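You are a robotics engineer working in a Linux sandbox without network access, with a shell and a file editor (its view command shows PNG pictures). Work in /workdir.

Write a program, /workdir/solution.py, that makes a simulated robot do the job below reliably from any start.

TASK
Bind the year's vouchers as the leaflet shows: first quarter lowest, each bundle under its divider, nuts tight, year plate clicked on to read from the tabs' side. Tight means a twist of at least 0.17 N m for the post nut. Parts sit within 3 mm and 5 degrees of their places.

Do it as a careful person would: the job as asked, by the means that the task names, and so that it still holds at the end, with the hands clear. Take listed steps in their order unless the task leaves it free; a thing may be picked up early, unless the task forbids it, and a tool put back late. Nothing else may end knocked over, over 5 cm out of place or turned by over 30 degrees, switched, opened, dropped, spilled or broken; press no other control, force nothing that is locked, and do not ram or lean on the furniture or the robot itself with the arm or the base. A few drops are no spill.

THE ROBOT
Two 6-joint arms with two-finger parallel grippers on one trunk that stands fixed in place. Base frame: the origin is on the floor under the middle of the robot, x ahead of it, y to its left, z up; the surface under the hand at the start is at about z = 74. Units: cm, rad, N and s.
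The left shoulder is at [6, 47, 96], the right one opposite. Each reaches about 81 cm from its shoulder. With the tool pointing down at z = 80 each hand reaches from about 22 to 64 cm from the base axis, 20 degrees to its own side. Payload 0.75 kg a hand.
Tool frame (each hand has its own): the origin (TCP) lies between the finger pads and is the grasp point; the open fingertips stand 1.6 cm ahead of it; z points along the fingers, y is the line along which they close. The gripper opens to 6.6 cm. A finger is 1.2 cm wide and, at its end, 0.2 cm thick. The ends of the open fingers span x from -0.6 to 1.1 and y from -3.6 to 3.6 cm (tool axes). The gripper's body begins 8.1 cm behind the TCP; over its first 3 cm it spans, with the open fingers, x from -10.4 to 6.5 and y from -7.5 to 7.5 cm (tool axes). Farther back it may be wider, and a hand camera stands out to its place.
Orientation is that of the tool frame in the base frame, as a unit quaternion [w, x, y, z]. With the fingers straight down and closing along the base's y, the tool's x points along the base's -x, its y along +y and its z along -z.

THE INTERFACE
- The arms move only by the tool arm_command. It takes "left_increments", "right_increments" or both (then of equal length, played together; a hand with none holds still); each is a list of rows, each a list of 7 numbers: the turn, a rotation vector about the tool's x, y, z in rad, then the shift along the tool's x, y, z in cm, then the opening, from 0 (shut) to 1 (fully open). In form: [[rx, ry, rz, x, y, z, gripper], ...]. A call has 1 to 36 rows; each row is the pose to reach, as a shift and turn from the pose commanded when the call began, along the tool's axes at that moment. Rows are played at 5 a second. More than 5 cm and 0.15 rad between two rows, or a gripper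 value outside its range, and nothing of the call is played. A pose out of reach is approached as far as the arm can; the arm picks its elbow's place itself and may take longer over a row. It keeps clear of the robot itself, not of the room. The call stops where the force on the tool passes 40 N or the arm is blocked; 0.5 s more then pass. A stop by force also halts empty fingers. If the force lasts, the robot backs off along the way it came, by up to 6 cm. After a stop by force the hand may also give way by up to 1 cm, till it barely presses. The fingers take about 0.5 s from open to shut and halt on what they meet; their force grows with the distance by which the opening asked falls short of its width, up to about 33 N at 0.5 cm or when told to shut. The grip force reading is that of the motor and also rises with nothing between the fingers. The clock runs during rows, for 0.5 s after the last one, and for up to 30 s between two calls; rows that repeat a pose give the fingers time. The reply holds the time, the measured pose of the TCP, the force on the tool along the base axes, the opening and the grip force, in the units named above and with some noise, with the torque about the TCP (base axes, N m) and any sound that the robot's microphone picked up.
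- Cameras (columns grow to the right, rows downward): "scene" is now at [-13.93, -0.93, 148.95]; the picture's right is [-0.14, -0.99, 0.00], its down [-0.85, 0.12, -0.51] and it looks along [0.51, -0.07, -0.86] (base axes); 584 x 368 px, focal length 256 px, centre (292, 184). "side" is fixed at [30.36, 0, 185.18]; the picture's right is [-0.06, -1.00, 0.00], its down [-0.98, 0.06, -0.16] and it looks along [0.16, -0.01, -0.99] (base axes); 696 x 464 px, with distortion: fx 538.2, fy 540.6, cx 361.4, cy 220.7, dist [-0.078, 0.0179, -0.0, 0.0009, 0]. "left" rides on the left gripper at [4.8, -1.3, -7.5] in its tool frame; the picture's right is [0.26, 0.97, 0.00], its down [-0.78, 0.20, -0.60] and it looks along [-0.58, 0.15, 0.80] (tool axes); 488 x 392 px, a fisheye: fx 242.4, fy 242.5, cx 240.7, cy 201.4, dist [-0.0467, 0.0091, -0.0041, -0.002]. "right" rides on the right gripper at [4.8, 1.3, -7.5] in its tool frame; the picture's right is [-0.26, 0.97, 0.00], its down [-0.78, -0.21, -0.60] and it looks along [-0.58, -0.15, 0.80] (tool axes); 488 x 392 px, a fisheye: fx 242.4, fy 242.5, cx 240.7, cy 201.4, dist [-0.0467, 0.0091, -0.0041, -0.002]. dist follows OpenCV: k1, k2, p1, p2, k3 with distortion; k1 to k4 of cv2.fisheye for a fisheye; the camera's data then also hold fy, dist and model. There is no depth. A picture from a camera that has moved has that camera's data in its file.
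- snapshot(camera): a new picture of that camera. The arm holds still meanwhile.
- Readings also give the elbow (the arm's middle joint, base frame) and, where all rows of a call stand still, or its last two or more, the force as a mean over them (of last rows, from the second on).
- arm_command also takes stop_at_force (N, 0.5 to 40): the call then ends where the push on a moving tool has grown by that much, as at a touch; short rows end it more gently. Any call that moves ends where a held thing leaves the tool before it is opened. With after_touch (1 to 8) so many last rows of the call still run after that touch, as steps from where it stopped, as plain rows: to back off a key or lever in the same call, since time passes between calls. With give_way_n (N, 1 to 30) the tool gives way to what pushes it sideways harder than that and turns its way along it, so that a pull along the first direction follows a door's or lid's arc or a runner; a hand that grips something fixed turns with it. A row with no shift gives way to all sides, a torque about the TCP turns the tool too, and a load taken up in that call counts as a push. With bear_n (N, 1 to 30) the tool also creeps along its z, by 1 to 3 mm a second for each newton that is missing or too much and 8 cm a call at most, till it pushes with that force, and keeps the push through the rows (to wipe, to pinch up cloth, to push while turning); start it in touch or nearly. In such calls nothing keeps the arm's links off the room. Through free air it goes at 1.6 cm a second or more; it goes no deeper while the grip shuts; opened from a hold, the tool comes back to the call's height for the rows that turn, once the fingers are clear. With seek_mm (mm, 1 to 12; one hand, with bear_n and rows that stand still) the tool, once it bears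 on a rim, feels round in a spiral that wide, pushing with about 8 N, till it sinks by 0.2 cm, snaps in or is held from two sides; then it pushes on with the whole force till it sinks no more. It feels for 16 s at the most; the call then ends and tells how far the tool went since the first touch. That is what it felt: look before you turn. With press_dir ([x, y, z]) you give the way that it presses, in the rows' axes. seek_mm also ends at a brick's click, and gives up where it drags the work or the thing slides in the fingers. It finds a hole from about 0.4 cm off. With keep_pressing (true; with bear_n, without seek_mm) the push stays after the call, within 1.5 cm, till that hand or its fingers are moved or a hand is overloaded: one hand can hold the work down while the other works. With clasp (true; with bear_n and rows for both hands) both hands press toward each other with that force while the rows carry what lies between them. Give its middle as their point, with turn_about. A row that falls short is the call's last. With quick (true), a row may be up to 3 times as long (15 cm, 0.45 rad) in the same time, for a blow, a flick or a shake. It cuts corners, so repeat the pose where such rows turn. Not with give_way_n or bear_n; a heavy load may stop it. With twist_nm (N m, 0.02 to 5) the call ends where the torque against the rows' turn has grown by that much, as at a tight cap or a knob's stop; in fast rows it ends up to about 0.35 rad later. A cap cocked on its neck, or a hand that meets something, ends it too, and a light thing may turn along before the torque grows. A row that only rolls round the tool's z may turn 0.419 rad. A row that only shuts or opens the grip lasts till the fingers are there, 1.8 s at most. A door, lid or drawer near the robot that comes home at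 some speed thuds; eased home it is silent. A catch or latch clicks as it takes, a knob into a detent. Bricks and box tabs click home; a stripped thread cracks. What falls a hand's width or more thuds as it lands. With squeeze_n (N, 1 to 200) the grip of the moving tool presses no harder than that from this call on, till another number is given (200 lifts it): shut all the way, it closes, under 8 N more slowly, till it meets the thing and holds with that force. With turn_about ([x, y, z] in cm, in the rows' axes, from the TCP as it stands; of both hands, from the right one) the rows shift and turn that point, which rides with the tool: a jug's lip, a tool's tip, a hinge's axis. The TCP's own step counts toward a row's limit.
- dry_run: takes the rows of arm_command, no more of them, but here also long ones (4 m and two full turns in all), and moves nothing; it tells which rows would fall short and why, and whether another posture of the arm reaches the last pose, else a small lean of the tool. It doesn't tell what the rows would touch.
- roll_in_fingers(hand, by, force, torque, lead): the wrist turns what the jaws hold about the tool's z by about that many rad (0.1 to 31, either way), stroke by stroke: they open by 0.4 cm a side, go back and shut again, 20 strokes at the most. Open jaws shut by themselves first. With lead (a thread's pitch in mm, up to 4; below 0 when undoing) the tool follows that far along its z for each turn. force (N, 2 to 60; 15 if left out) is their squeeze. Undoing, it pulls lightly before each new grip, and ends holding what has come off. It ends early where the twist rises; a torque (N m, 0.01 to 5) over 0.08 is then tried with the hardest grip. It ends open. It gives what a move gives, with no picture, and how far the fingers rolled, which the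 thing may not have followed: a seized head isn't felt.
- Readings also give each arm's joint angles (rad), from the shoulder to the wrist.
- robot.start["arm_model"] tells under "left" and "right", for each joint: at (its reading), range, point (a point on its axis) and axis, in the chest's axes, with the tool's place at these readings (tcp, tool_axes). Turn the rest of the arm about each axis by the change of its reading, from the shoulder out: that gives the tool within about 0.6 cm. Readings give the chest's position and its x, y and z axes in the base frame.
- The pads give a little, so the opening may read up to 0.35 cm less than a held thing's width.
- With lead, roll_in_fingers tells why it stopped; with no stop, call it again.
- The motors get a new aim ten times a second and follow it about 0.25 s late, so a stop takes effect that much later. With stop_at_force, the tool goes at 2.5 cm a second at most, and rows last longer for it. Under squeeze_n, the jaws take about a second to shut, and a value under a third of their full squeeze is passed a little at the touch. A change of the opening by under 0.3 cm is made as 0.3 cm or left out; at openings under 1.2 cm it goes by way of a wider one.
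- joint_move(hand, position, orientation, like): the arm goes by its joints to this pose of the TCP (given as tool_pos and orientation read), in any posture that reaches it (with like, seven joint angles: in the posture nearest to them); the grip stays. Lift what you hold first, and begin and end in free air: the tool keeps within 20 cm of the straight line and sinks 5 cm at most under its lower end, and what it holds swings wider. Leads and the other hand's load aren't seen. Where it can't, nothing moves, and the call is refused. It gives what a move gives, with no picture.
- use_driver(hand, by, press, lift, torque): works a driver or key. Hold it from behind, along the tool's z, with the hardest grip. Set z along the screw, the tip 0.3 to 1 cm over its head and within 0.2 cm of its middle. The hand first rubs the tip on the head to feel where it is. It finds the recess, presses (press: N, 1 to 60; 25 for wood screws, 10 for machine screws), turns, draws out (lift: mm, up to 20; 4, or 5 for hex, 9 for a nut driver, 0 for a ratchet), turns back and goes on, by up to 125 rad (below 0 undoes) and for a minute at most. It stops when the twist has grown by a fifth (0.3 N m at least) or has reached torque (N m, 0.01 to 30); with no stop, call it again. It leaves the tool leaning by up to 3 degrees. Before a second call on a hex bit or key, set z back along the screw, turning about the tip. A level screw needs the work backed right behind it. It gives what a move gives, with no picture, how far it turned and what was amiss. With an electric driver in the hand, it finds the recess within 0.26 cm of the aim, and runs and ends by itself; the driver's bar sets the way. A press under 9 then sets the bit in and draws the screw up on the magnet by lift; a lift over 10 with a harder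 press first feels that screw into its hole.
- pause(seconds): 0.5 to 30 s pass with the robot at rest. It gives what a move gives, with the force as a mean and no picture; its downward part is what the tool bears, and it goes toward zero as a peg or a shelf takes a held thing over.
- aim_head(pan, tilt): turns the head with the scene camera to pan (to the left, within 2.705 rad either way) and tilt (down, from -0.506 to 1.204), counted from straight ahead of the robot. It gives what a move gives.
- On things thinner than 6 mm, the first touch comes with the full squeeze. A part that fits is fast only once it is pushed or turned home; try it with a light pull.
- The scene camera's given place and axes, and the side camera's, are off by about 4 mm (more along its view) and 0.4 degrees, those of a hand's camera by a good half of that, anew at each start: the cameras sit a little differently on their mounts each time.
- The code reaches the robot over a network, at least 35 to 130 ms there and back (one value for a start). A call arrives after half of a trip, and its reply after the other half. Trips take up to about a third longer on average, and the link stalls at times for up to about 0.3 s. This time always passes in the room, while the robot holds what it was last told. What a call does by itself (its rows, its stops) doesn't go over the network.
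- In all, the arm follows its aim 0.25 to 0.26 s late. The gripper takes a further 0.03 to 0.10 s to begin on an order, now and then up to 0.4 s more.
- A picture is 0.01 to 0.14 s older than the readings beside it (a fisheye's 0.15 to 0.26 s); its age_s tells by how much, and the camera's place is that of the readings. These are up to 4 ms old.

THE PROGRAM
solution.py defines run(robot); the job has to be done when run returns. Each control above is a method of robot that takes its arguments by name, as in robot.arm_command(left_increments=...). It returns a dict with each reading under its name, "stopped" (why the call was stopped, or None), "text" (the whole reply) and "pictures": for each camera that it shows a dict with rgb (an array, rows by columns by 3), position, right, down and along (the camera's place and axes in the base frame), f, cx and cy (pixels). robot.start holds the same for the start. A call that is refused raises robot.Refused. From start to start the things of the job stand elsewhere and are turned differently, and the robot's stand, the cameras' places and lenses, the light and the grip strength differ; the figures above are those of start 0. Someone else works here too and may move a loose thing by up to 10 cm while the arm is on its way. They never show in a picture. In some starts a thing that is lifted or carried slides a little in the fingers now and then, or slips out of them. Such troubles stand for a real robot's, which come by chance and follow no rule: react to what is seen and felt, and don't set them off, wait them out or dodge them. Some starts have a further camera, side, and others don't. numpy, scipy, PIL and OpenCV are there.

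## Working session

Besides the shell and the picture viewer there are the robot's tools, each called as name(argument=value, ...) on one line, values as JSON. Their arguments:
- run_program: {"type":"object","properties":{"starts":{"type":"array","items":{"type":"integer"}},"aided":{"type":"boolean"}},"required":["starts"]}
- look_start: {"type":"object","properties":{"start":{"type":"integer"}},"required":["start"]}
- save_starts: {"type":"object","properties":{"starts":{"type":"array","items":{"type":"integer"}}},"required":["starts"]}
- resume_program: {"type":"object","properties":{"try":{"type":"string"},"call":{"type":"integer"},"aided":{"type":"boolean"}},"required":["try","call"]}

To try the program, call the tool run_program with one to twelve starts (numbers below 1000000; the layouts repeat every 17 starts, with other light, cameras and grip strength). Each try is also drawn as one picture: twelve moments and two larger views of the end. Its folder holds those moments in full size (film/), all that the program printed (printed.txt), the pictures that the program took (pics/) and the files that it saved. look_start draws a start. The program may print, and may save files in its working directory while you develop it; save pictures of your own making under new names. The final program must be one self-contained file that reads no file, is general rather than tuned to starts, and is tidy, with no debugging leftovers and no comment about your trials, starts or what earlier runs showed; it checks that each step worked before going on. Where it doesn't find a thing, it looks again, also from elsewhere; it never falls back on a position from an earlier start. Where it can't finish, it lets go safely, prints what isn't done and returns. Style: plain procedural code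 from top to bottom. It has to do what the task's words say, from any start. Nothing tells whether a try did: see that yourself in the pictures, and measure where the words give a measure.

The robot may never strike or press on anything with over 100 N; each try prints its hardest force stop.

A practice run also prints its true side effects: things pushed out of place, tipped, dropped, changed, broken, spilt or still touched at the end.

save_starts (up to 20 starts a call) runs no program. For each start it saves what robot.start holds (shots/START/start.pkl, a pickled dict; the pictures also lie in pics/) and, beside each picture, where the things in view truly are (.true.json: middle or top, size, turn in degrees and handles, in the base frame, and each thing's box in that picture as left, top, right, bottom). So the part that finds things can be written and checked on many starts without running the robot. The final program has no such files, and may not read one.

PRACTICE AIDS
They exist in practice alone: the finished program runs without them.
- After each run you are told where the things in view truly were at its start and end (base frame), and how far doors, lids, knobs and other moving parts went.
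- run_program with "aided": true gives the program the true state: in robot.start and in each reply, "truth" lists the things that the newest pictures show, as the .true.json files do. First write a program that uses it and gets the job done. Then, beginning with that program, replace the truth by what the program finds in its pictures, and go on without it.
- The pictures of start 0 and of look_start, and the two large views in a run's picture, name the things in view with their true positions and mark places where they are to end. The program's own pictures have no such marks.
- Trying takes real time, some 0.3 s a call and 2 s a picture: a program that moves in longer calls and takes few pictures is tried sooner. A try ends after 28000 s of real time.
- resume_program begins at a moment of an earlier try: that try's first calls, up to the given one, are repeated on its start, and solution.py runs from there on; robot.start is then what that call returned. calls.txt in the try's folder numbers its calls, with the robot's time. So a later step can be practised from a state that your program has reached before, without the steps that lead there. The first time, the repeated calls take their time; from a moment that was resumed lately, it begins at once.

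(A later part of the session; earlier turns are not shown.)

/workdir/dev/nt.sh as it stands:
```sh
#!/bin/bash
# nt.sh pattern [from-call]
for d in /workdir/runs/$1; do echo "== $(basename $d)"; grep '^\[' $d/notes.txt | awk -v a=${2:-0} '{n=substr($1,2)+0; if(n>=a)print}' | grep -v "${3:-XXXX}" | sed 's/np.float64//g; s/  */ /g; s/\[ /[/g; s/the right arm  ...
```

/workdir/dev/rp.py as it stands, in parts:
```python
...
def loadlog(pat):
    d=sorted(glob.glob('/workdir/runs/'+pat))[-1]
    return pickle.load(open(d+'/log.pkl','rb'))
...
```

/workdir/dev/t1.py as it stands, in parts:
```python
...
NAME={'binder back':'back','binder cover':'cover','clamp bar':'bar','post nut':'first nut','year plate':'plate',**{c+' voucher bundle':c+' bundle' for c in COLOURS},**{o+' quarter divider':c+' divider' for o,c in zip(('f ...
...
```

```bash
cd /workdir/dev && cat rp.py && for s in 20 23 26 30 31 46; do echo == $s; ./nt.sh "034_start$s" | grep "down \[\|seated\|take .* True" | sed 's/.*take \([a-z]*\) .*/\1/; s/.*down \[[^]]* \([^] ]*\) *\] \[.* \([^] ]*\) *\]/F\1 d\2/; s/.*seated \([a-z]* *[a-z]\{0,1\}\)[a-z]* .* \([^] ]*\) *\]/\1 z\2 |/' | tr '\n' ' ' | cut -c1-600; echo; done
```

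```text
from t1 import *
import glob
def loadlog(pat):
    d=sorted(glob.glob('/workdir/runs/'+pat))[-1]
    return pickle.load(open(d+'/log.pkl','rb'))
class Rep:
    def snapshot(s,camera): return {'pictures':{camera:s.p}}
def at(L,n):
    e=next(e for e in L if e['n']==n and 'pic' in e)
    a,p,s,*x=pickle.loads(e['state']);STRAYS.clear();FLIPPED.clear()
    if len(x)>3: STRAYS.update(x[0]);FLIPPED.update(x[1]);RESTS[:]=x[2];LEAFLET[:]=(list(x[3])+[0.])[:3]
    ARM.update(a);PLACE.clear();PLACE.update(p);STACK[:]=s
    R=Rep();R.p=dict(e['pic']);R.p['rgb']=cv2.imdecode(R.p['rgb'],1);lib.ROBOT=R
    v=look(e['args']['camera']);v['truth']={NAME.get(t['name'],t['name']):t for t in e['reply'].get('truth',[])};v['n']=n
    return v
def pics(L): return [(e['n'],e['where'][-4:-1]) for e in L if 'pic' in e]
def show(v,sc=1): 
    im=np.ascontiguousarray((255*(v['rgb']/255)**.7).astype(np.uint8)[::-1,::-1]);im=cv2.resize(im,None,fx=sc,fy=sc,interpolation=cv2.INTER_AREA if sc<1 else cv2.INTER_CUBIC)
    cv2.putText(im,str(v['n']),(3,14),0,.5,(255,255,0),1);return im
== 20
right right F8.3 d red b z0.96 | left F4.2 d-7.18 red d z0.09 | right F d-0.72 yellow b z0.78 | left left F1.4 d-7.86 yellow d z0.79 | right F3.3 d-0.87 green b z1.17 | left F d-7.15 green d z0.62 | right F13.6 d-0.44 blue b z0.71 | left F3.2 d-5.38 blue d z0.65 | left F4.8 d0.13 cover z0.63 | left F d-1.88 bar z0.24 | right right right right right right 

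== 23
left right F1.6 d-0.85 red b z1.03 | left F2.3 d-5.44 red d z-0.92 | right F16.6 d-0.11 yellow b z0.97 | left F3.8 d-7.38 yellow d z0.39 | left left F10.8 d-4.12 green b z0.55 | left F2. d-5.44 green d z-0.26 | right F3.8 d-0.83 blue b z1.25 | left F1.6 d-7.88 blue d z0.36 | left F2.8 d-5.88 cover z0.39 | left [485] seated bar None left F14.5 d-5.82 bar z7.03 | bar z3.45 | right right right right right 

== 26
right right F6.5 d-1.06 red b z0.76 | left F9.7 d-15.27 red d z0.96 | right F4.1 d-1.08 yellow b z | left left F4.5 d-7.43 yellow d z0.49 | right F2.4 d-1.11 green b z0.82 | left F0.8 d-7.36 green d z | right F13.7 d0.56 blue b z1.01 | left F d-6.33 blue d z0.54 | left F6.4 d cover z0.28 | left F5.2 d-3.29 bar z0.51 | right right right right 

== 30
right right F7.8 d-0.15 red b z-0.02 | left red d z37.98 | red d z-1.53 | right F3.9 d-0.38 yellow b z0.81 | left yellow d z-13.99 | right right F6.4 d-2.35 yellow d z0.68 | right F3.9 d-1.23 green b z0.92 | left F14.8 d-19.89 green d z1.43 | right F14.6 d blue b z0.84 | left F1.9 d-9.38 blue d z1.03 | left F9.3 d-2.25 cover z0.39 | left F d-3.62 bar z0.57 | right right right 

== 31
right right F12.7 d-1.29 red b z0.77 | left F15.1 d-18.19 red d z1.64 | right right F8.8 d-1.51 yellow b z0.27 | left F9.2 d-5.79 yellow d z2.23 | right F1.5 d-0.71 green b z0.53 | left F3.1 d-10.67 green d z0.12 | right F4.2 d-0.79 blue b z1.01 | left F1.3 d-6.96 blue d z0.83 | left F5.9 d-5.88 cover z0.57 | left F14.3 d-6.85 bar z11.13 | bar z3.68 | bar z1.66 | right right right 

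== 46
left right F14.6 d1.71 red b z | left F1.3 d-6.96 red d z-1.23 | right F3.1 d-0.92 yellow b z0.16 | left F2.9 d-8.78 yellow d z0.91 | left F2.2 d-1.06 green b z0.74 | left F5.1 d green d z-0.06 | right F d blue b z0.19 | left F1.9 d-8.85 blue d z-0.12 | left F2.8 d-3.18 cover z0.41 | left F2.4 d-4.27 bar z0.85 | right right right left right right 
```

```bash
cd /workdir && cat src/30_see.py
```

```text
# ---------------------------------------------------------------- pictures

def project(view, points):
    """The pixels at which the fisheye shows these points of its own frame."""
    picture = view["picture"]
    radius = np.hypot(points[..., 0], points[..., 1]) + 1e-9
    angle = np.arctan2(radius, points[..., 2])
    scale = angle * np.polyval([*picture["dist"][3::-1], 1], angle * angle) / radius
    return np.stack([picture["f"] * points[..., 0] * scale + picture["cx"],
                     picture["fy"] * points[..., 1] * scale + picture["cy"]], -1)


def sample(image, pixels):
    pixels = np.clip(pixels, -5, 2000).astype(np.float32)
    return cv2.remap(image, pixels[..., 0], pixels[..., 1], cv2.INTER_LINEAR)


def camera_pose(view):
    return true_pose(view["hand"], view["joints"]) @ ARM[view["hand"]]["mount"]


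def plan_view(view, plane, half, scale):
    """The pixels that show a square grid on a plane given in the base frame, with the grid's steps."""
    steps = np.arange(-round(half * scale), round(half * scale) + 1) / scale
    x, y = np.meshgrid(steps, steps)
    return project(view, apply(inv(camera_pose(view)) @ plane, np.stack([x, y, 0 * x], -1))), steps


def hull_mask(view, pose, corners):
    """The pixels that a convex body covers; the pose is in the camera's frame."""
    corners = apply(pose, corners)
    shares = np.linspace(0, 1, 9)[:, None, None, None]
    pixels = project(view, (corners[:, None] * shares + corners[None] * (1 - shares)).reshape(-1, 3))
    mask = np.zeros(view["picture"]["rgb"].shape[:2], np.uint8)
    return cv2.fillConvexPoly(mask, cv2.convexHull(np.round(pixels).astype(np.int32)), 1)


def hide(view, mask):
    view["open"] = view["open"] * (1 - cv2.dilate(mask, np.ones((5, 5), np.uint8)))


def field_of_view(hand, picture):
    """What the hand's camera sees past its fingers just now."""
    arm = ARM[hand]
    rows, columns = np.indices(picture["rgb"].shape[:2])
    inside = np.hypot(columns - picture["cx"], rows - picture["cy"]) < 247
    view = {"hand": hand, "picture": picture, "joints": arm["joints"].copy(), "gap": arm["gap"],
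            "rgb": picture["rgb"].astype(np.float32), "open": inside.astype(np.float32)}
    sections = ((0, 0.25), (1.5, 0.9), (2.9, 1.5), (3.0, 2.3), (4.7, 3.0), (6.5, 3.6), (8, 3.6), (10, 3.6))
    for side in (1, -1):
        for piece in zip(sections, sections[1:]):
            corners = [(x, side * (arm["gap"] / 2 + y), -back) for back, thick in piece for y in (0.085 * back, thick)
                       for x in (TIP_FAR - 0.36 * back, TIP_NEAR + 0.22 * back)]
            hide(view, hull_mask(view, inv(arm["mount"]), corners))
    return view


def look(hand):
    """Takes a picture with this hand's camera and sorts its pixels by colour."""
    arm = ARM[hand]
    view = field_of_view(hand, ROBOT.snapshot(camera=hand)["pictures"][hand])
    logs = np.log(cv2.GaussianBlur(view["rgb"], (0, 0), 0.7) + 8)
    tones = np.dstack([logs.mean(2), logs[..., 0] - logs[..., 1], logs[..., 2] - logs[..., 1]])
    if len(arm["table colours"]) < 7:
        pixels, _ = plan_view(view, levelled(true_pose(hand), TABLE), 16, 1)
        seen = sample(tones, pixels)[sample(view["open"], pixels) > 0.9]
        arm["table colours"].append(np.median(seen, 0))
    view["tones"] = tones - np.median(arm["table colours"], 0)
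    bare = ((norm(view["tones"][..., 1:], axis=2) < 0.06) * view["open"])[::4, ::4]
    shadow = cv2.GaussianBlur(bare * view["tones"][::4, ::4, 0], (0, 0), 9) / (cv2.GaussianBlur(bare, (0, 0), 9) + 0.03)
    view["tones"][..., 0] -= cv2.resize(shadow, view["open"].shape[::-1])
    scaled = view["tones"] / np.float32([0.25, 0.09, 0.09])
    centres = (np.array(list(PALETTE.values())) / [0.25, 0.09, 0.09]).astype(np.float32)
    odds = scaled @ centres.T - (centres ** 2).sum(1) / 2
    odds = np.exp(odds - odds.max(2, keepdims=True))
    view["shades"] = {name: np.ascontiguousarray(share) for name, share in zip(PALETTE, np.moveaxis(odds / odds.sum(2, keepdims=True), 2, 0))}
    light, red, blue = np.moveaxis(view["tones"], 2, 0)
    view["shades"]["dark"] = cv2.morphologyEx(view["shades"]["maroon"] + view["shades"]["black"], cv2.MORPH_CLOSE, np.ones((9, 9)))
    view["shades"]["finger"] = np.clip(-light - 0.1, 0, 0.8)
    view["shades"]["metal"] = np.clip(np.min([(blue - red - 0.03) / 0.07, (light + 0.7) / 0.2, (0.3 - np.abs(blue)) / 0.05,
                                              (0.16 - np.abs(red)) / 0.05], 0), 0, 1)
    view["shades"]["reddish"] = np.clip((red - 0.05) / 0.15, 0, 1)
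    view["shades"]["grey"] = np.maximum(view["shades"]["black"], view["shades"]["metal"] * (light < -0.15))
    return view


# ---------------------------------------------------------------- outlines
# An outline is an array of edge points: place (3), direction (3), outward direction (3), the depth of the
# side face below it, and the colour inside.

def edge(start, end, outward, shade, depth=0.0, step=0.25):
    start, end = np.array(start, float), np.array(end, float)
    length = norm(end - start)
    along = (end - start) / length
    return np.array([[*(start + along * distance), *along, *outward, depth, SHADES.index(shade)]
                     for distance in np.linspace(0.2, length - 0.2, max(int(length / step), 3))])


def rectangle(x0, x1, y0, y1, shade, depth=0.0, z=0.0, sides="SNWE"):
    ends = {"S": ((x0, y0, z), (x1, y0, z), (0, -1, 0)), "N": ((x0, y1, z), (x1, y1, z), (0, 1, 0)),
            "W": ((x0, y0, z), (x0, y1, z), (-1, 0, 0)), "E": ((x1, y0, z), (x1, y1, z), (1, 0, 0))}
    return np.vstack([edge(*ends[side], shade, depth) for side in sides])


def circle(x, y, z, radius, shade, outward=1, depth=0.0, count=16):
    angles = np.arange(count) * 2 * np.pi / count
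    return np.array([[x + radius * c, y + radius * s, z, -s, c, 0, outward * c, outward * s, 0, depth, SHADES.index(shade)]
                     for c, s in zip(np.cos(angles), np.sin(angles))])


def shade_of(name):
    return "white" if "bundle" in name else {"back": "grey", "cover": "maroon", "bar": "metal"}.get(name, name.split()[0])


def holes_of(name):
    """Where a part has its holes; for the plate, the ends of its socket."""
    if name in NUTS or name == "plate":
        return [(0.0, 0.0)] if name in NUTS else [(-1.0, 0.0), (1.0, 0.0)]
    return [(x, 0.0 if name == "bar" else y) for x, y in POSTS]


def outline(name):
    length, width, thick = SIZE[name]
    x, y, shade, colour = length / 2, width / 2, shade_of(name), name.split()[0]
    holes = [] if name == "back" or "bar" in STACK else holes_of(name)
    parts = [circle(*hole, 0, HOLE_RADIUS, shade, -1, thick * ("divider" in name or name == "bar")) for hole in holes]
    if "bundle" in name:
        parts += [rectangle(-4.3, x, -y, y, shade, thick, sides="SNE"), rectangle(-6.57, -4.32, -y, y, colour, sides="WE"),
                  rectangle(-6.57, -4.32, -y, y, colour, thick, sides="SN")]
    elif "divider" in name:
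        body, tab = rectangle(-x, x, -y, y, shade, thick), TAB_X[colour]
        parts += [body[(body[:, 7] > -0.5) | (np.abs(body[:, 0] - tab) > 1.8)],
                  rectangle(tab - 1.5, tab + 1.5, -3.95, -y, shade, thick, sides="S")]
    else:
        parts.append(rectangle(-x, x, -y, y, "dark" if name == "cover" else shade, thick * (name != "bar")))
    return np.vstack(parts)


def post_outline(post, eye, low):
    """A post's tip, and its flanks from this height up, as seen from a point in the back's frame."""
    parts = [circle(*post, POST_HEIGHT, TIP_RADIUS, "metal", count=20)]
    across, slant = np.cross((0, 0, 1), eye - (*post, 0)), norm(eye[:2] - post) / (eye[2] - POST_HEIGHT)
    for outward in (across / norm(across), -across / norm(across)) if slant > 0.15 else ():
        flank = np.array([*post, 0]) + POST_RADIUS * outward
        neck = flank + (0, 0, POST_HEIGHT - 1.2)
        parts.append(edge(neck, neck + (0, 0, 1.2) - (POST_RADIUS - TIP_RADIUS) * outward, outward, "metal", step=0.15))
        if low < POST_HEIGHT - 2:
            parts.append(edge(flank + (0, 0, low), neck, outward, "metal", step=0.25))
    return np.vstack(parts)


def finger_outline(gap):
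    parts = []
    for side in (1, -1):
        far, near = np.array([TIP_FAR, side * gap / 2, 0]), np.array([TIP_NEAR, side * gap / 2, 0])
        back = near + (0, side * 0.231, 0)
        parts += [edge(far, far + 2.6 * np.array([-0.353, side * 0.095, -1]), (-1, -side, 0), "finger", step=0.15),
                  edge(far, near, (0, -side, 0), "finger", step=0.12),
                  edge(back, back + 1.6 * np.array([0.21, side * 0.405, -1]), (1, 0, 0), "finger", step=0.1)]
    return np.vstack(parts)


def probe(view, pixels, normal, shades, reach):
    """Looks across edge points for the edge: by colour when far off, by contrast when near.

    Returns how far out it lies and how strong it is; the strength is negative where the view is blocked.
    """
    offsets = np.arange(-reach - 2, reach + 2.01, 0.25)
    probes = pixels[:, None] + normal[:, None] * offsets[:, None]
    if reach >= 3:
        share = np.zeros(probes.shape[:2], np.float32)
        for shade in np.unique(shades):
            share[shades == shade] = sample(view["shades"][SHADES[int(shade)]], probes[shades == shade])
        strength = -gaussian_filter1d(share, 4, axis=1, order=1) / 0.02
    else:
        colour = sum(sample(view["rgb"], probes + shift * normal[:, None, ::-1] * [-1, 1]) for shift in (-1, 0, 1)) / 3
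        strength = norm(gaussian_filter1d(colour, 2.5, axis=1, order=1), axis=2)
    each = np.arange(len(pixels))
    peak = np.argmax((strength * np.exp(-(offsets / reach / 2) ** 2))[:, 8:-8], 1) + 8
    for _ in range(2):
        peak += (strength[each, peak + 1] > strength[each, peak]) * 1 - (strength[each, peak - 1] > strength[each, peak])
    a, b, c = (strength[each, peak + shift] for shift in (-1, 0, 1))
    miss = offsets[peak] + 0.25 * np.clip((a - c) / np.minimum(a - 2 * b + c, -1e-9) / 2, -1, 1)
    return miss, np.where(sample(view["open"], probes).min(1) > 0.5, np.abs(b) * (b >= np.maximum(a, c)) * (b > 0), -1)


def traced(view, pose, edges):
    """The outline's pixels, and the direction straight out from each."""
    pixels = project(view, apply(pose, edges[:, :3]))
    along, outward = (project(view, apply(pose, edges[:, :3] + 0.01 * edges[:, i:i + 3])) - pixels for i in (3, 6))
    normal = along[:, ::-1] * [-1, 1]
    return pixels, normal * (np.sign((outward * normal).sum(1)) / norm(normal, axis=1))[:, None]


def find_edges(view, pose, edges, reach):
    """Pairs outline points with edges in the picture. Where a side face shows, its top or its foot will do."""
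    tops, shades = edges[:, :3], edges[:, 10]
    pixels, normal = traced(view, pose, edges)
    feet = tops - np.outer(edges[:, 9], (0, 0, 1))
    face = ((project(view, apply(pose, feet)) - pixels) * normal).sum(1)
    blurred = (edges[:, 9] > 0.8) & (face > 0.4) & (face <= 3)
    points = np.where(((face > 0) & ~blurred)[:, None], feet, tops)
    miss, strength = probe(view, project(view, apply(pose, points)), normal, shades, reach)
    strength[blurred & (reach < 2)] = -1
    if face.max() > 3:
        top_miss, top_strength = probe(view, pixels, normal, shades, reach)
        on_top = (face > 3) & (top_strength > strength)
        if reach >= 3:
            same = np.abs(top_miss - miss - face) < 1.5
            on_top = np.where(same, (face > 3) & (np.abs(top_miss) < np.abs(miss)), on_top)
        points[on_top], miss[on_top], strength[on_top] = tops[on_top], top_miss[on_top], top_strength[on_top]
    found = strength > 1
    return points[found], project(view, apply(pose, points[found])), normal[found], miss[found], (strength >= 0).sum()


def fit(view, pose, edges, reaches, slack):
    """Moves a pose, given in the camera's frame, till the outline lies on the picture's edges.

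    The slack tells how far it may be off, in its own axes. Returns the pose, its weight matrix, the share
    of the outline that is in view, and the share of that which was found.
    """
    first, hold = pose, np.diag(0.25 / np.array(slack) ** 2)
    for reach in reaches:
        points, pixels, normal, miss, usable = find_edges(view, pose, edges, reach)
        if len(miss) < 8:
            return {"pose": first, "weight": np.zeros((6, 6)), "seen": 0.0, "found": 0.0}
        slopes = np.stack([((project(view, apply(pose @ from_vector(1e-4 * unit), points)) - pixels) * normal).sum(1)
                           for unit in np.eye(6)], 1) * 1e4
        step, drift, pull = np.zeros(6), to_vector(inv(first) @ pose), hold * max(reach / 1.5, 1) ** 2
        for _ in range(6):
            trust = 1 / (1 + ((miss - slopes @ step) / max(0.3, reach / 4)) ** 2)
            weight = slopes.T @ (slopes * trust[:, None])
            step = np.linalg.solve(weight + pull, slopes.T @ (trust * miss) - pull @ drift)
        pose = pose @ from_vector(step)
    return {"pose": pose, "weight": 4 * weight, "seen": usable / len(edges),
            "found": (np.abs(miss - slopes @ step) < 0.8).sum() / usable}


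def find_mount(views):
    """Finds how the camera truly sits on the hand, from the fingers in its pictures."""
    arm, fits = ARM[views[0]["hand"]], []
    for view in views:
        whole = dict(view, open=np.ones_like(view["open"]))
        fits.append(fit(whole, inv(CAMERA_MOUNT[view["hand"]]), finger_outline(view["gap"]),
                        (16, 10, 6, 4, 3, 1.5, 1.5), (0.004, 0.004, 0.004, 1, 1, 1)))
    steps = [to_vector(CAMERA_MOUNT[views[0]["hand"]] @ one["pose"]) for one in fits if one["found"] > 0.75]
    if steps:
        arm["mount"] = inv(from_vector(np.median(steps, 0))) @ CAMERA_MOUNT[views[0]["hand"]]


# ---------------------------------------------------------------- finding the flat parts

def patches(name):
    """Where a part shows its colours and where it doesn't, as weighted rectangles."""
    x, y = SIZE[name][0] / 2, SIZE[name][1] / 2
    shade, colour = shade_of(name), name.split()[0]
    if "bundle" in name:
        return [(-4.3, x, -y, y, shade, 0.7), (-6.6, -4.3, -y, y, colour, 0.7), (-x - 1.5, x + 1.5, -y - 1.5, y + 1.5, shade, -0.4),
                (-x - 1.5, x + 1.5, -y - 1.5, y + 1.5, colour, -0.6)]
    body = [(-x, x, -y, y, shade, 1.4), (-x - 1.2, x + 1.2, -y - 1.2, y + 1.2, shade, -0.75)]
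    return body + ([(TAB_X[colour] - 1.5, TAB_X[colour] + 1.5, -3.9, -y, shade, 0.15)] if "divider" in name else [])


def rough_places(view, names, centre, half, yaws):
    """For each part, the two best matches of its colours around this point, with their scores."""
    scale, rim = 3, 9
    pixels, steps = plan_view(view, flat(*centre), half + rim, scale)
    x, y = np.meshgrid(steps + centre[0], steps + centre[1])
    on_table = sample(view["open"], pixels) * (x > 19) * (x < 86)
    plans = {shade: sample(view["shades"][shade], pixels) * on_table.astype(np.float32)
             for shade in {patch[4] for name in names for patch in patches(name)}}
    size, count, middle = len(steps), len(steps) - 2 * rim * scale, (len(steps) - 1) / 2
< truncated lines 274-302 >
...= []
    for post in POSTS:
        across = np.cross((0, 0, 1), inv(pose)[:3, 3] - (*post, 0))
        points = np.array([[(*post, z) + shift * across / norm(across) for shift in (-0.6, 0, 0.6)]
                           for z in np.linspace(low, POST_HEIGHT - 0.2, 30)])
        pixels = project(view, apply(pose, points))
        shown, colours = sample(view["open"], pixels).min(1) > 0.5, sample(view["rgb"], pixels)
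        contrasts.append(np.median(norm(colours[:, ::2] - colours[:, 1:2], axis=2).min(1)[shown]) if shown.sum() > 9 else np.nan)
    return np.mean(contrasts)


def right_way_round(view, name, pose):
    """Tells a part's sides apart by its posts, stud, tab or holes. None if the picture can't.

    For a part that lies upside down the pose is a mirrored one.
    """
    pose = pose if np.linalg.det(pose) > 0 else pose @ MIRROR
    ways = [pose, pose @ flat(yaw=np.pi), pose @ MIRROR, pose @ flat(yaw=np.pi) @ MIRROR][:4 if name in STRAYS else 2]
    if name in STACK or name == "back" and name in PLACE:
        votes = [2 * np.cos(yaw_of(inv(PLACE["back"]) @ camera_pose(view) @ way)) for way in ways[:2]]
    elif name == "back":
        votes = [post_contrast(view, way) / 6 for way in ways[:2]]
    elif name == "cover":
        votes = [2 - 2 * share_of(view, way, (-0.9, 0.9, STUD_Y - 0.3, STUD_Y + 0.3), "reddish", 0.5) for way in ways[:2]]
        votes += [2 - 2 * max(votes)] * (name in STRAYS)
    elif "divider" in name:
        votes = [2 * share_of(view, way, patches(name)[2][:4], shade_of(name)) for way in ways]
    elif "bundle" in name and name in STRAYS:
        ways = ways[::2]
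        votes = [4 * max(hole_depth(view, way @ flat(*hole), 0.65) for hole in POSTS) for way in ways]
    elif name == "bar":
        votes = [max(hole_depth(view, pose @ flat(*hole), 0.65) for hole in holes_of(name)) / 0.3, 0]
    else:
        return pose
    DBG[:] = votes
    return ways[int(np.argmax(votes))] if max(votes) > max(1, 2 * sorted(votes)[-2]) and np.isfinite(votes).all() else None


def hole_depth(view, pose, radius):
    """How much darker or redder a spot is than the ring round it; the pose is in the camera's frame."""
    spot, ring = (project(view, apply(pose, circle(0, 0, 0, r, "metal")[None, :, :3])) for r in (0.18, radius))
    change = np.median(sample(view["tones"], ring)[0], 0) - sample(view["tones"], spot)[0].mean(0)
    return (change[0] + change[2] - change[1]) * (sample(view["open"], spot).min() > 0.5)


def fit_part(view, name, guess, either_way=False, slack=LOOSE, needed=0.72):
    """Fits a flat part from a guess in the camera's frame. Returns the sighting, or None if it isn't there."""
    edges, fits, guess = outline(name), [], guess @ MIRROR if name in FLIPPED else guess
    for roll, stiff in ((0, LEVEL), (0, slack), (0.08, LEVEL[:5] + (5,)), (-0.08, LEVEL[:5] + (5,)))[:{LEVEL: 1, FLOATING: 2}.get(slack, 4)]:
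        pose = fit(view, guess @ frame(turn(0, roll)), edges, (10, 6, 4, 3, 2.5), stiff)["pose"]
        pose = right_way_round(view, name, pose) if either_way else pose
        if pose is not None:
            fits.append(fit(view, pose, edges, (4, 3, 2.5, 1.5, 1.25)[2 * (stiff == LEVEL and not fits):], slack))
            if fits[-1]["found"] > 0.9 or fits[-1]["seen"] < 0.3:
                break
    best = max(fits, key=lambda one: one["found"], default=None)
    if best is None or best["seen"] < 0.45 or best["found"] < (0.62 if name == "bar" and slack != LEVEL else needed):
        return None
    best["colour"] = min(share_of(view, best["pose"], bounds, shade) for *bounds, shade, weight in patches(name) if weight > 0.5)
    if best["colour"] < (0.25 if "bundle" in name else 0.4):
        return None
    flipped = np.linalg.det(best["pose"]) < 0
    return dict(best, pose=best["pose"] @ MIRROR if flipped else best["pose"], flipped=flipped,
                hand=view["hand"], joints=view["joints"], name=name)


def seen_pose(sighting):
    return camera_pose(sighting) @ sighting["pose"]


def resting_height(name):
    """How high a part's top lies at the start."""
    return (TABLE if "bundle" in name or name in ("back", "plate", *NUTS) else REST) + SIZE[name][2]


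def search(view, tops, centre, half):
    """Sightings of those flat parts that the picture shows; for each, the height of its top is given."""
    camera, plane, sightings = camera_pose(view), np.mean(list(tops.values())), {}
    for name, matches in rough_places(view, list(tops), (*centre, plane), half, np.radians(np.arange(0, 360, 10))).items():
        for score, guess in matches:
            eye = camera[:3, 3]
            guess[:3, 3] = eye + (guess[:3, 3] - eye) * (eye[2] - tops[name]) / (eye[2] - plane)
            sighting = score > 0.3 and fit_part(view, name, inv(camera) @ guess, True, LEVEL if name == "bar" else LOOSE)
            if sighting and name == "bar":
                sighting = fit_part(view, name, sighting["pose"], slack=FLOATING)
            if sighting and tilt_of(seen_pose(sighting)) < 0.3 and abs(seen_pose(sighting)[2, 3] - plane) < 4:
                sightings[name] = sighting
                break
    return sightings


def tumbled_places(view, name, centre, half):
    """The poses, level or not, in which a part's colours best match the picture: random ones, bettered step by step."""
    (x, y, _), thick, random = np.array(SIZE[name]) / 2, SIZE[name][2], np.random.default_rng(0)
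    colours = [view["shades"][shade] for *_, shade, weight in patches(name) if weight > 0.5]
    inside = np.array([(u, v, 0) for u in np.linspace(0.4 - x, x - 0.4, 11) for v in np.linspace(0.3 - y, y - 0.3, 4)])
    band = inside[:, 0] < -4.3
    ring = rectangle(-x - 0.4, x + 0.4, -y - 0.4, y + 0.4, "metal")[::4, :3]
    ring = np.vstack([ring, ring - (0, 0, thick)])
    image = np.dstack([colours[0], colours[-1], sum(colours)]) * view["open"][..., None] + 0.3 * (1 - view["open"][..., None])
    camera = inv(camera_pose(view))

    def rate(states):
        rotations = Rotation.from_euler("ZYX", np.clip(states[:, 3:], (-99, -1.1, -1.5), (99, 1.1, 1.5))).as_matrix()
        places = np.c_[states[:, :2], TABLE + np.clip(np.abs(states[:, 2]), 0, 8) + np.abs(rotations[:, 2]) @ (x, y, thick)]
        points = np.vstack([inside, ring]) @ (camera[:3, :3] @ rotations).transpose(0, 2, 1) + apply(camera, places)[:, None]
        shares = sample(image, project(view, points))
        within, around = shares[:, :len(inside)], shares[:, len(inside):, 2].reshape(len(states), 2, -1).min(1)
        return np.where(band, within[..., 1], within[..., 0]) @ ((1 + band) / (1 + band).sum()) - 0.8 * around.mean(1), rotations, places

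    free = (1, 1, 1, 1, 1, name != "bar")
    states = np.c_[centre + random.uniform(-half, half, (12000, 2)), random.normal(0, (2.5, 9, 0.15, 0.5), (12000, 4))] * free
    states = states[np.argsort(-rate(states)[0])[:30]]
    for spread in np.geomspace(1, 0.08, 16):
        trials = states[:, None] + spread * random.normal(0, (1.2, 1.2, 1.5, 0.2, 0.15, 0.35), (30, 50, 6)) * np.outer(np.arange(50) > 0, free)
        states = trials[np.arange(30), rate(trials.reshape(-1, 6))[0].reshape(30, 50).argmax(1)]
    poses = []
    for score, rotation, place in sorted(zip(*rate(states)), key=lambda one: -one[0]):
        if score > 0.4 and all(apart(frame(rotation, place), other)[0] + 5 * apart(frame(rotation, place), other)[1] > 1.5 for other in poses):
            poses.append(frame(rotation, place))
    return poses[:5]


def hunt(view, name, centre, half):
    """The sighting of a flat part that has fallen, or None."""
    sightings = [fit_part(view, name, inv(camera_pose(view)) @ guess, True, NARROW if name == "bar" else LOOSE)
                 for guess in tumbled_places(view, name, centre, half)]
    sightings = [one for one in sightings if one and one["found"] > (0.75 if name == "bar" else 0.84) and one["colour"] > 0.55
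                 and apply(seen_pose(one), corners_of(name))[:, 2].min() > TABLE - 1]
    return max(sightings, key=lambda one: one["found"] * one["seen"] ** 0.3, default=None)


def find_posts(view, guess, posts, low, leeway=0.6):
    """The back's pose from these posts, which show from this height up, if they are within the leeway of the guess."""
    pose, steps = inv(camera_pose(view)) @ guess, np.linspace(-leeway, leeway, 41)
    logs = np.log(cv2.GaussianBlur(view["rgb"], (0, 0), 0.6) + 20)
    hues = 120 * (2.5 * logs - 1.5 * logs.mean(2, keepdims=True))
    slopes = [cv2.Scharr(hues, cv2.CV_32F, *order) / 32 for order in ((1, 0), (0, 1))]
    outlines, scores = [post_outline(post, inv(pose)[:3, 3], low) for post in posts], []
    for edges in outlines:
        normal = traced(view, pose, edges)[1]
        shifts = np.array([(x, y, 0) for x in steps for y in steps])
        pixels = project(view, apply(pose, edges[:, :3] + shifts[:, None]))
        shown = sample(view["open"], pixels)
        if shown[len(shifts) // 2, :20].mean() < 0.7:
            return None
        across, along = (norm(sample(slopes[0], pixels) * way[:, :1] + sample(slopes[1], pixels) * way[:, 1:], axis=2)
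                         for way in (normal, normal[:, ::-1] * [-1, 1]))
        clarity = np.maximum(across - along, 0)
        scores.append(((clarity / (clarity + 6) * shown).sum(1) / np.maximum(shown.sum(1), 0.7 * len(edges))).reshape(41, 41))
    scores = [cv2.dilate(score, np.ones((3, 1))) / 2 + score / 2 - 0.1 * (steps[:, None] ** 2 + steps ** 2) for score in scores]
    both = scores[0][:, :, None] + scores[-1][:, None] - 0.8 * np.maximum(np.abs(steps[:, None] - steps) - 0.1, 0) ** 2 - 0.2 * (steps[:, None] - steps) ** 2
    i, first, second = np.unravel_index(np.argmax(both), both.shape)
    change = flat(steps[i], POSTS[0][1] + (steps[first] + steps[second]) / 2, 0, (steps[second] - steps[first]) / 7) @ flat(y=-POSTS[0][1])
    result = fit(view, pose @ change, np.vstack(outlines), (1.25, 1.25), (0.001, 0.001, 0.01 if len(posts) > 1 else 0.001, 0.05, 0.05, 0.05))
    DBG[:] = [both.max() / 2, min(scores[0][i, first], scores[-1][i, second]), result["found"], result["seen"]]
    return levelled(camera_pose(view) @ result["pose"]) if min(scores[0][i, first], scores[-1][i, second]) > 0.3 else None


def find_stud(view, guess):
    """The cover's pose from its stud, a grey block on the red, if that is within 3 cm of the guess."""
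    camera, top, scale = camera_pose(view), guess @ flat(0, STUD_Y, STUD_HEIGHT), 20
    eye, matches = apply(inv(top), camera[:3, 3]), []
    corners = np.array([(x, y) for x in (-STUD[0], STUD[0]) for y in (-STUD[1], STUD[1])])
    corners = np.vstack([corners, eye[:2] + (corners - eye[:2]) * eye[2] / (eye[2] + STUD_HEIGHT)])
    hull = cv2.convexHull(np.round(16 * scale * (corners + (1.9, 1.1))).astype(np.int32))
    pattern = cv2.fillConvexPoly(np.zeros((45, 77), np.uint8), hull, 255, cv2.LINE_AA, 4).astype(np.float32)
    for yaw in np.arange(-0.24, 0.25, 0.04):
        pixels, steps = plan_view(view, top @ flat(yaw=yaw), 5.5, scale)
        grey = -np.clip(sample(view["tones"][..., 1], pixels), 0.05, 0.3)
        _, best, _, (j, i) = cv2.minMaxLoc(cv2.matchTemplate(grey, pattern, cv2.TM_CCOEFF_NORMED))
        matches.append((best - 0.2 * abs(yaw), top @ flat(yaw=yaw) @ flat(steps[j + 38], steps[i + 22])))
    score, top = max(matches, key=lambda match: match[0])
    edges = np.vstack([rectangle(-STUD[0], STUD[0], -STUD[1], STUD[1], "metal", STUD_HEIGHT)] * 3)
    result = fit(view, inv(camera) @ top, edges, (2, 1.5, 1.25), (0.001, 0.001, 0.02, 0.1, 0.1, 0.005))
    DBG[:] = [score, result["found"], result["seen"], *(10 * to_vector(inv(top) @ camera @ result["pose"])[3:5])]
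    if score < 0.7 or result["found"] < 0.4 or result["seen"] < 0.6:
        return None
    return levelled(camera @ result["pose"] @ flat(0, -STUD_Y, -STUD_HEIGHT))


# ---------------------------------------------------------------- calibration

def calibrate(rounds=2):
    """Adjusts each arm's joint offsets and footing, and the marks, till all sightings agree."""
    size = 24 + 4 * len(MARKS)
    leeway = [0.02, 0.015, 0.015, 0.05, 0.04, 0.06, 0.008, 0.008, 1e-4, 0.4, 0.4, 0.5] * 2
    for mark in MARKS:
        leeway += [3, 30, 30, mark["height leeway"]]
    hold = 1 / np.array(leeway) ** 2
    for left in range(rounds - 1, -1, -1):
        state = np.r_[ARM["left"]["errors"], ARM["right"]["errors"],
                      np.ravel([[0, 0, 0, mark["pose"][2, 3] - mark["height"]] for mark in MARKS])]
        normal, gradient = np.diag(hold), hold * state
        for index, mark in enumerate(MARKS):
            place = mark["pose"][:3, 3]
            for sighting in mark["sightings"]:
                hand = sighting["hand"]
                tips, pivots, axes = chain(hand, sighting["joints"] + ARM[hand]["errors"][:6])
                miss = to_vector(inv(mark["pose"]) @ base_error(hand) @ tips @ ARM[hand]["mount"] @ sighting["pose"])
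                axes, pivots = np.vstack([axes, np.eye(3)]), np.vstack([pivots, [SHOULDER[hand]] * 3])
                slopes = np.vstack([np.c_[axes, np.cross(axes, place - pivots)], np.eye(6)[3:]]).T
                slopes = np.c_[np.kron(np.eye(2), mark["pose"][:3, :3].T) @ slopes, -np.eye(6)[:, 2:]]
                weight = sighting["certainty"] / (1 + miss @ sighting["certainty"] @ miss / (12 * 4 ** max(left - 1, 0)))
                slots = np.r_[12 * HANDS.index(hand) + np.arange(12), 24 + 4 * index + np.arange(4)]
                normal[np.ix_(slots, slots)] += slopes.T @ weight @ slopes
                gradient[slots] += slopes.T @ weight @ miss
        step = -np.linalg.solve(normal, gradient)
        for index, hand in enumerate(HANDS):
            ARM[hand]["errors"] = ARM[hand]["errors"] + step[12 * index:12 * index + 12]
        for mark, (yaw, x, y, z) in zip(MARKS, step[24:size].reshape(-1, 4)):
            mark["pose"] = mark["pose"] @ flat(x, y, z, yaw)


def add_sighting(sighting, tolerance=0.25, height=None):
    """Files a sighting of a level part under its mark, or under a new one if the part has moved."""
    pose = seen_pose(sighting)
    floor = np.diag([0.006 if "divider" in sighting["name"] else 0.003, 0.002, 0.001, 0.02, 0.02, 0.03]) ** 2
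    sighting["certainty"] = inv(inv(sighting["weight"] + 1e-3 * np.eye(6)) + floor)
    marks = [mark for mark in MARKS if mark["name"] == sighting["name"] and mark["current"]]
    if not marks or apart(marks[0]["pose"], levelled(pose))[0] > tolerance or apart(marks[0]["pose"], levelled(pose))[1] > tolerance / 8:
        forget_mark(sighting["name"])
        marks = [{"name": sighting["name"], "pose": levelled(pose, height), "sightings": [], "current": True,
                  "height": height or pose[2, 3], "height leeway": 0.05 if height else 1.0}]
        MARKS.append(marks[0])
    marks[0]["sightings"].append(sighting)


def forget_mark(name):
    for mark in MARKS:
        mark["current"] &= mark["name"] != name
```

```bash
cd /workdir/dev && cat > /tmp/a.py <<'E'
import sys;sys.path.insert(0,'/workdir/dev')
from rp import *
for run,lo,hi in (('034_start23',500,531),('034_start31',500,537)):
    L=loadlog(run)
    for e in L:
        if lo<=e['n']<=hi:
            r=e['reply'];t={NAME.get(x['name'],x['name']):x for x in r.get('truth',[])}
            print(e['n'],e['call'][:5],e['where'][-3:],r.get('left_tool_pos'),r.get('left_force'),r.get('left_finger_gap'),[ (k,t[k]['centre'],t[k]['tilt']) for k in ('bar',) if k in t] if 'pic' in e else '')
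E
python3 /tmp/a.py | cut -c1-220; cat sh.py
```

```text
500 arm_c ['take', 'set_grip', 'play'] [62.62, 30.35, 76.8] [0.1, 0.1, 5.3] 1.51 
501 arm_c ['rise', 'follow', 'play'] [61.96, 30.53, 79.04] [0.5, -0.4, -3.5] 1.51 
502 arm_c ['rise', 'follow', 'play'] [61.98, 30.54, 81.61] [0.8, -0.7, -2.1] 1.51 
503 arm_c ['travel', 'follow', 'play'] [27.72, 1.75, 91.81] [1.9, -4.1, -1.9] 1.51 
504 snaps ['thread', 'aim_at_pegs', 'look'] None None None [('bar', [27.5, 1.9, 90.4], 1)]
505 arm_c ['aim_at_pegs', 'follow', 'play'] [25.85, 3.0, 87.08] [1.7, -2.2, 0.6] 1.51 
506 arm_c ['settle', 'follow', 'play'] [25.8, 2.82, 84.72] [0.0, 0.8, 1.0] 1.51 
507 arm_c ['aim_at_pegs', 'settle', 'play'] [25.75, 3.01, 84.13] [0.6, -0.2, 0.5] 1.51 
508 snaps ['thread', 'aim_at_pegs', 'look'] None None None [('bar', [25.6, 3.1, 82.7], 0)]
509 arm_c ['goes_over_posts', 'follow', 'play'] [25.6, 2.93, 82.9] [0.8, -0.9, 1.0] 1.51 
510 snaps ['thread', 'goes_over_posts', 'look'] None None None [('bar', [25.4, 3.0, 81.5], 0)]
511 arm_c ['glide', 'follow', 'play'] [25.6, 2.92, 82.65] [-2.3, 4.9, 14.5] 1.51 
512 arm_c ['let_go', 'set_grip', 'play'] [25.62, 3.05, 82.09] [1.0, -0.9, 1.9] 3.31 
513 arm_c ['rise', 'follow', 'play'] [25.43, 3.63, 85.5] [-0.7, -0.4, -2.8] 3.31 
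514 arm_c ['rise', 'follow', 'play'] [25.47, 3.53, 86.96] [0.4, -0.9, -2.7] 3.31 
515 arm_c ['add_layer', 'set_grip', 'play'] [25.62, 3.49, 87.18] [1.1, -1.9, -2.5] 6.6 
516 snaps ['carry_out', 'add_layer', 'look'] None None None [('bar', [25.4, 3.0, 81.4], 0)]
517 arm_c ['travel', 'follow', 'play'] [25.99, 2.64, 88.33] [-2.2, 5.2, -1.1] 6.6 
518 arm_c ['press_home', 'set_grip', 'play'] [26.01, 2.55, 88.4] [-2.0, 2.9, 0.7] 0.0 
519 arm_c ['settle', 'follow', 'play'] [25.94, 2.7, 84.57] [0.7, -1.7, 1.5] 0.0 
520 arm_c ['press_home', 'settle', 'play'] [26.0, 2.78, 83.85] [1.3, -1.2, 1.4] 0.0 
521 arm_c ['press_home', 'settle', 'play'] [25.83, 2.81, 83.86] [1.0, -1.4, 1.3] 0.0 
522 arm_c ['press_home', 'settle', 'play'] [25.74, 2.82, 83.89] [1.1, -2.5, 1.3] 0.0 
523 arm_c ['glide', 'follow', 'play'] [25.84, 2.58, 83.41] [0.2, -1.2, 0.9] 0.0 
524 arm_c ['bear_down', 'follow', 'play'] [25.83, 2.55, 82.94] [0.5, -0.6, 3.8] 0.0 
525 arm_c ['bear_down', 'follow', 'play'] [25.85, 2.55, 82.94] [-0.2, 1.3, 9.1] 0.0 
526 arm_c ['bear_down', 'follow', 'play'] [25.85, 2.55, 82.94] [-0.6, 1.2, 9.0] 0.0 
527 arm_c ['rise', 'follow', 'play'] [25.77, 3.1, 85.12] [-0.4, -0.3, -3.2] 0.0 
528 arm_c ['rise', 'follow', 'play'] [25.74, 3.19, 87.32] [0.0, -1.7, -3.6] 0.0 
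529 arm_c ['press_home', 'set_grip', 'play'] [25.76, 3.15, 87.39] [1.0, -1.4, -2.0] 6.59 
530 snaps ['add_layer', 'see_home', 'look'] None None None [('bar', [25.5, 3.0, 80.7], 0)]
531 joint ['park', 'travel', 'regain_aim'] [25.75, 3.24, 87.17] [0.0, -1.4, 1.7] 6.59 
500 arm_c ['travel', 'follow', 'play'] [29.46, -2.08, 91.63] [3.3, -6.5, -1.4] 1.51 
501 snaps ['thread', 'aim_at_pegs', 'look'] None None None [('bar', [29.5, -2.4, 90.4], 2)]
502 arm_c ['aim_at_pegs', 'follow', 'play'] [27.23, -2.16, 87.57] [-0.5, 1.2, 0.8] 1.51 
503 arm_c ['settle', 'follow', 'play'] [27.23, -2.13, 84.0] [-0.1, 0.2, 0.7] 1.51 
504 arm_c ['aim_at_pegs', 'settle', 'play'] [27.28, -1.97, 83.85] [-0.1, -0.7, 1.0] 1.51 
505 snaps ['thread', 'aim_at_pegs', 'look'] None None None [('bar', [27.3, -2.3, 82.6], 1)]
506 arm_c ['goes_over_posts', 'follow', 'play'] [27.29, -2.04, 82.61] [0.7, -0.1, 3.9] 1.51 
507 snaps ['thread', 'goes_over_posts', 'look'] None None None [('bar', [27.3, -2.3, 81.4], 1)]
508 arm_c ['glide', 'follow', 'play'] [27.32, -2.07, 82.58] [-1.5, 6.8, 14.3] 1.51 
509 arm_c ['let_go', 'set_grip', 'play'] [27.33, -2.05, 82.24] [-0.2, 0.3, 5.8] 3.31 
510 arm_c ['rise', 'follow', 'play'] [26.95, -1.45, 85.32] [0.1, -0.4, -3.1] 3.31 
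511 arm_c ['rise', 'follow', 'play'] [26.94, -1.45, 87.35] [-0.2, -0.9, -2.8] 3.31 
512 arm_c ['add_layer', 'set_grip', 'play'] [26.93, -1.47, 87.46] [0.8, -1.2, -3.0] 6.6 
513 snaps ['carry_out', 'add_layer', 'look'] None None None [('bar', [27.3, -2.3, 81.4], 0)]
514 arm_c ['travel', 'follow', 'play'] [27.28, -2.8, 89.04] [-3.2, 6.6, -1.0] 6.6 
515 arm_c ['press_home', 'set_grip', 'play'] [27.27, -2.84, 89.03] [-1.4, 3.7, 0.8] 0.0 
516 arm_c ['settle', 'follow', 'play'] [27.26, -2.83, 84.53] [-1.0, 1.5, 2.5] 0.0 
517 arm_c ['press_home', 'settle', 'play'] [27.1, -2.5, 83.99] [-0.1, 0.5, 0.8] 0.0 
518 arm_c ['press_home', 'settle', 'play'] [27.27, -2.74, 84.5] [-0.4, -0.2, 1.6] 0.0 
519 arm_c ['press_home', 'settle', 'play'] [27.27, -2.64, 84.29] [1.0, -1.2, 2.4] 0.0 
520 arm_c ['glide', 'follow', 'play'] [27.15, -2.56, 83.77] [-0.1, 1.1, 1.1] 0.0 
521 arm_c ['bear_down', 'follow', 'play'] [27.19, -2.65, 83.17] [-0.1, 0.1, 4.5] 0.0 
522 arm_c ['bear_down', 'follow', 'play'] [27.2, -2.66, 83.17] [0.1, 0.7, 8.0] 0.0 
523 arm_c ['bear_down', 'follow', 'play'] [27.2, -2.67, 83.17] [0.4, 0.4, 9.6] 0.0 
524 arm_c ['rise', 'follow', 'play'] [26.97, -2.14, 85.1] [1.8, -3.1, -2.1] 0.0 
525 arm_c ['rise', 'follow', 'play'] [26.95, -2.2, 87.46] [1.0, -0.2, -2.5] 0.0 
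526 arm_c ['press_home', 'set_grip', 'play'] [26.96, -2.34, 87.84] [1.8, -4.7, -0.9] 6.59 
527 snaps ['add_layer', 'see_home', 'look'] None None None [('bar', [27.3, -2.3, 80.7], 0)]
528 arm_c ['free_hands', 'set_grip', 'play'] [26.96, -2.34, 87.87] [2.5, -5.0, -2.1] 6.59 
529 arm_c ['free_hands', 'set_grip', 'play'] [26.99, -2.33, 87.87] [2.0, -5.6, -1.5] 6.59 
530 joint ['park', 'travel', 'regain_aim'] [26.93, -2.27, 87.52] [-0.1, -0.9, 1.6] 6.59 
531 arm_c ['travel', 'follow', 'play'] [30.1, 46.5, 95.39] [3.5, -0.2, -0.7] 6.59 
532 arm_c ['travel', 'follow', 'play'] [30.08, 46.5, 95.39] [3.2, -0.6, -0.1] 6.59 
533 arm_c ['look_at_binder', 'set_grip', 'play'] [30.05, 46.51, 95.38] [3.7, -0.4, -0.5] 6.59 
534 arm_c ['travel', 'follow', 'play'] [29.92, 46.5, 95.37] [2.4, -0.3, -0.4] 6.59 
535 arm_c ['travel', 'follow', 'play'] [29.92, 46.51, 95.37] [1.2, -0.7, -0.7] 6.59 
536 snaps ['recover', 'look_at_binder', 'look'] None None None [('bar', [27.3, -2.3, 80.7], 0)]
537 arm_c ['travel', 'follow', 'play'] [29.87, 46.52, 95.37] [1.3, -0.1, -1.3] 6.59 
from rp import *
ims=[]
for a in sys.argv[2:]:
    pat,ns=a.split(':');L=loadlog(pat)
    for n in ns.split(','): ims.append(show(at(L,int(n)),float(sys.argv[1])))
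sv('a',ims,min(len(ims),int(3.3/float(sys.argv[1]))))
```

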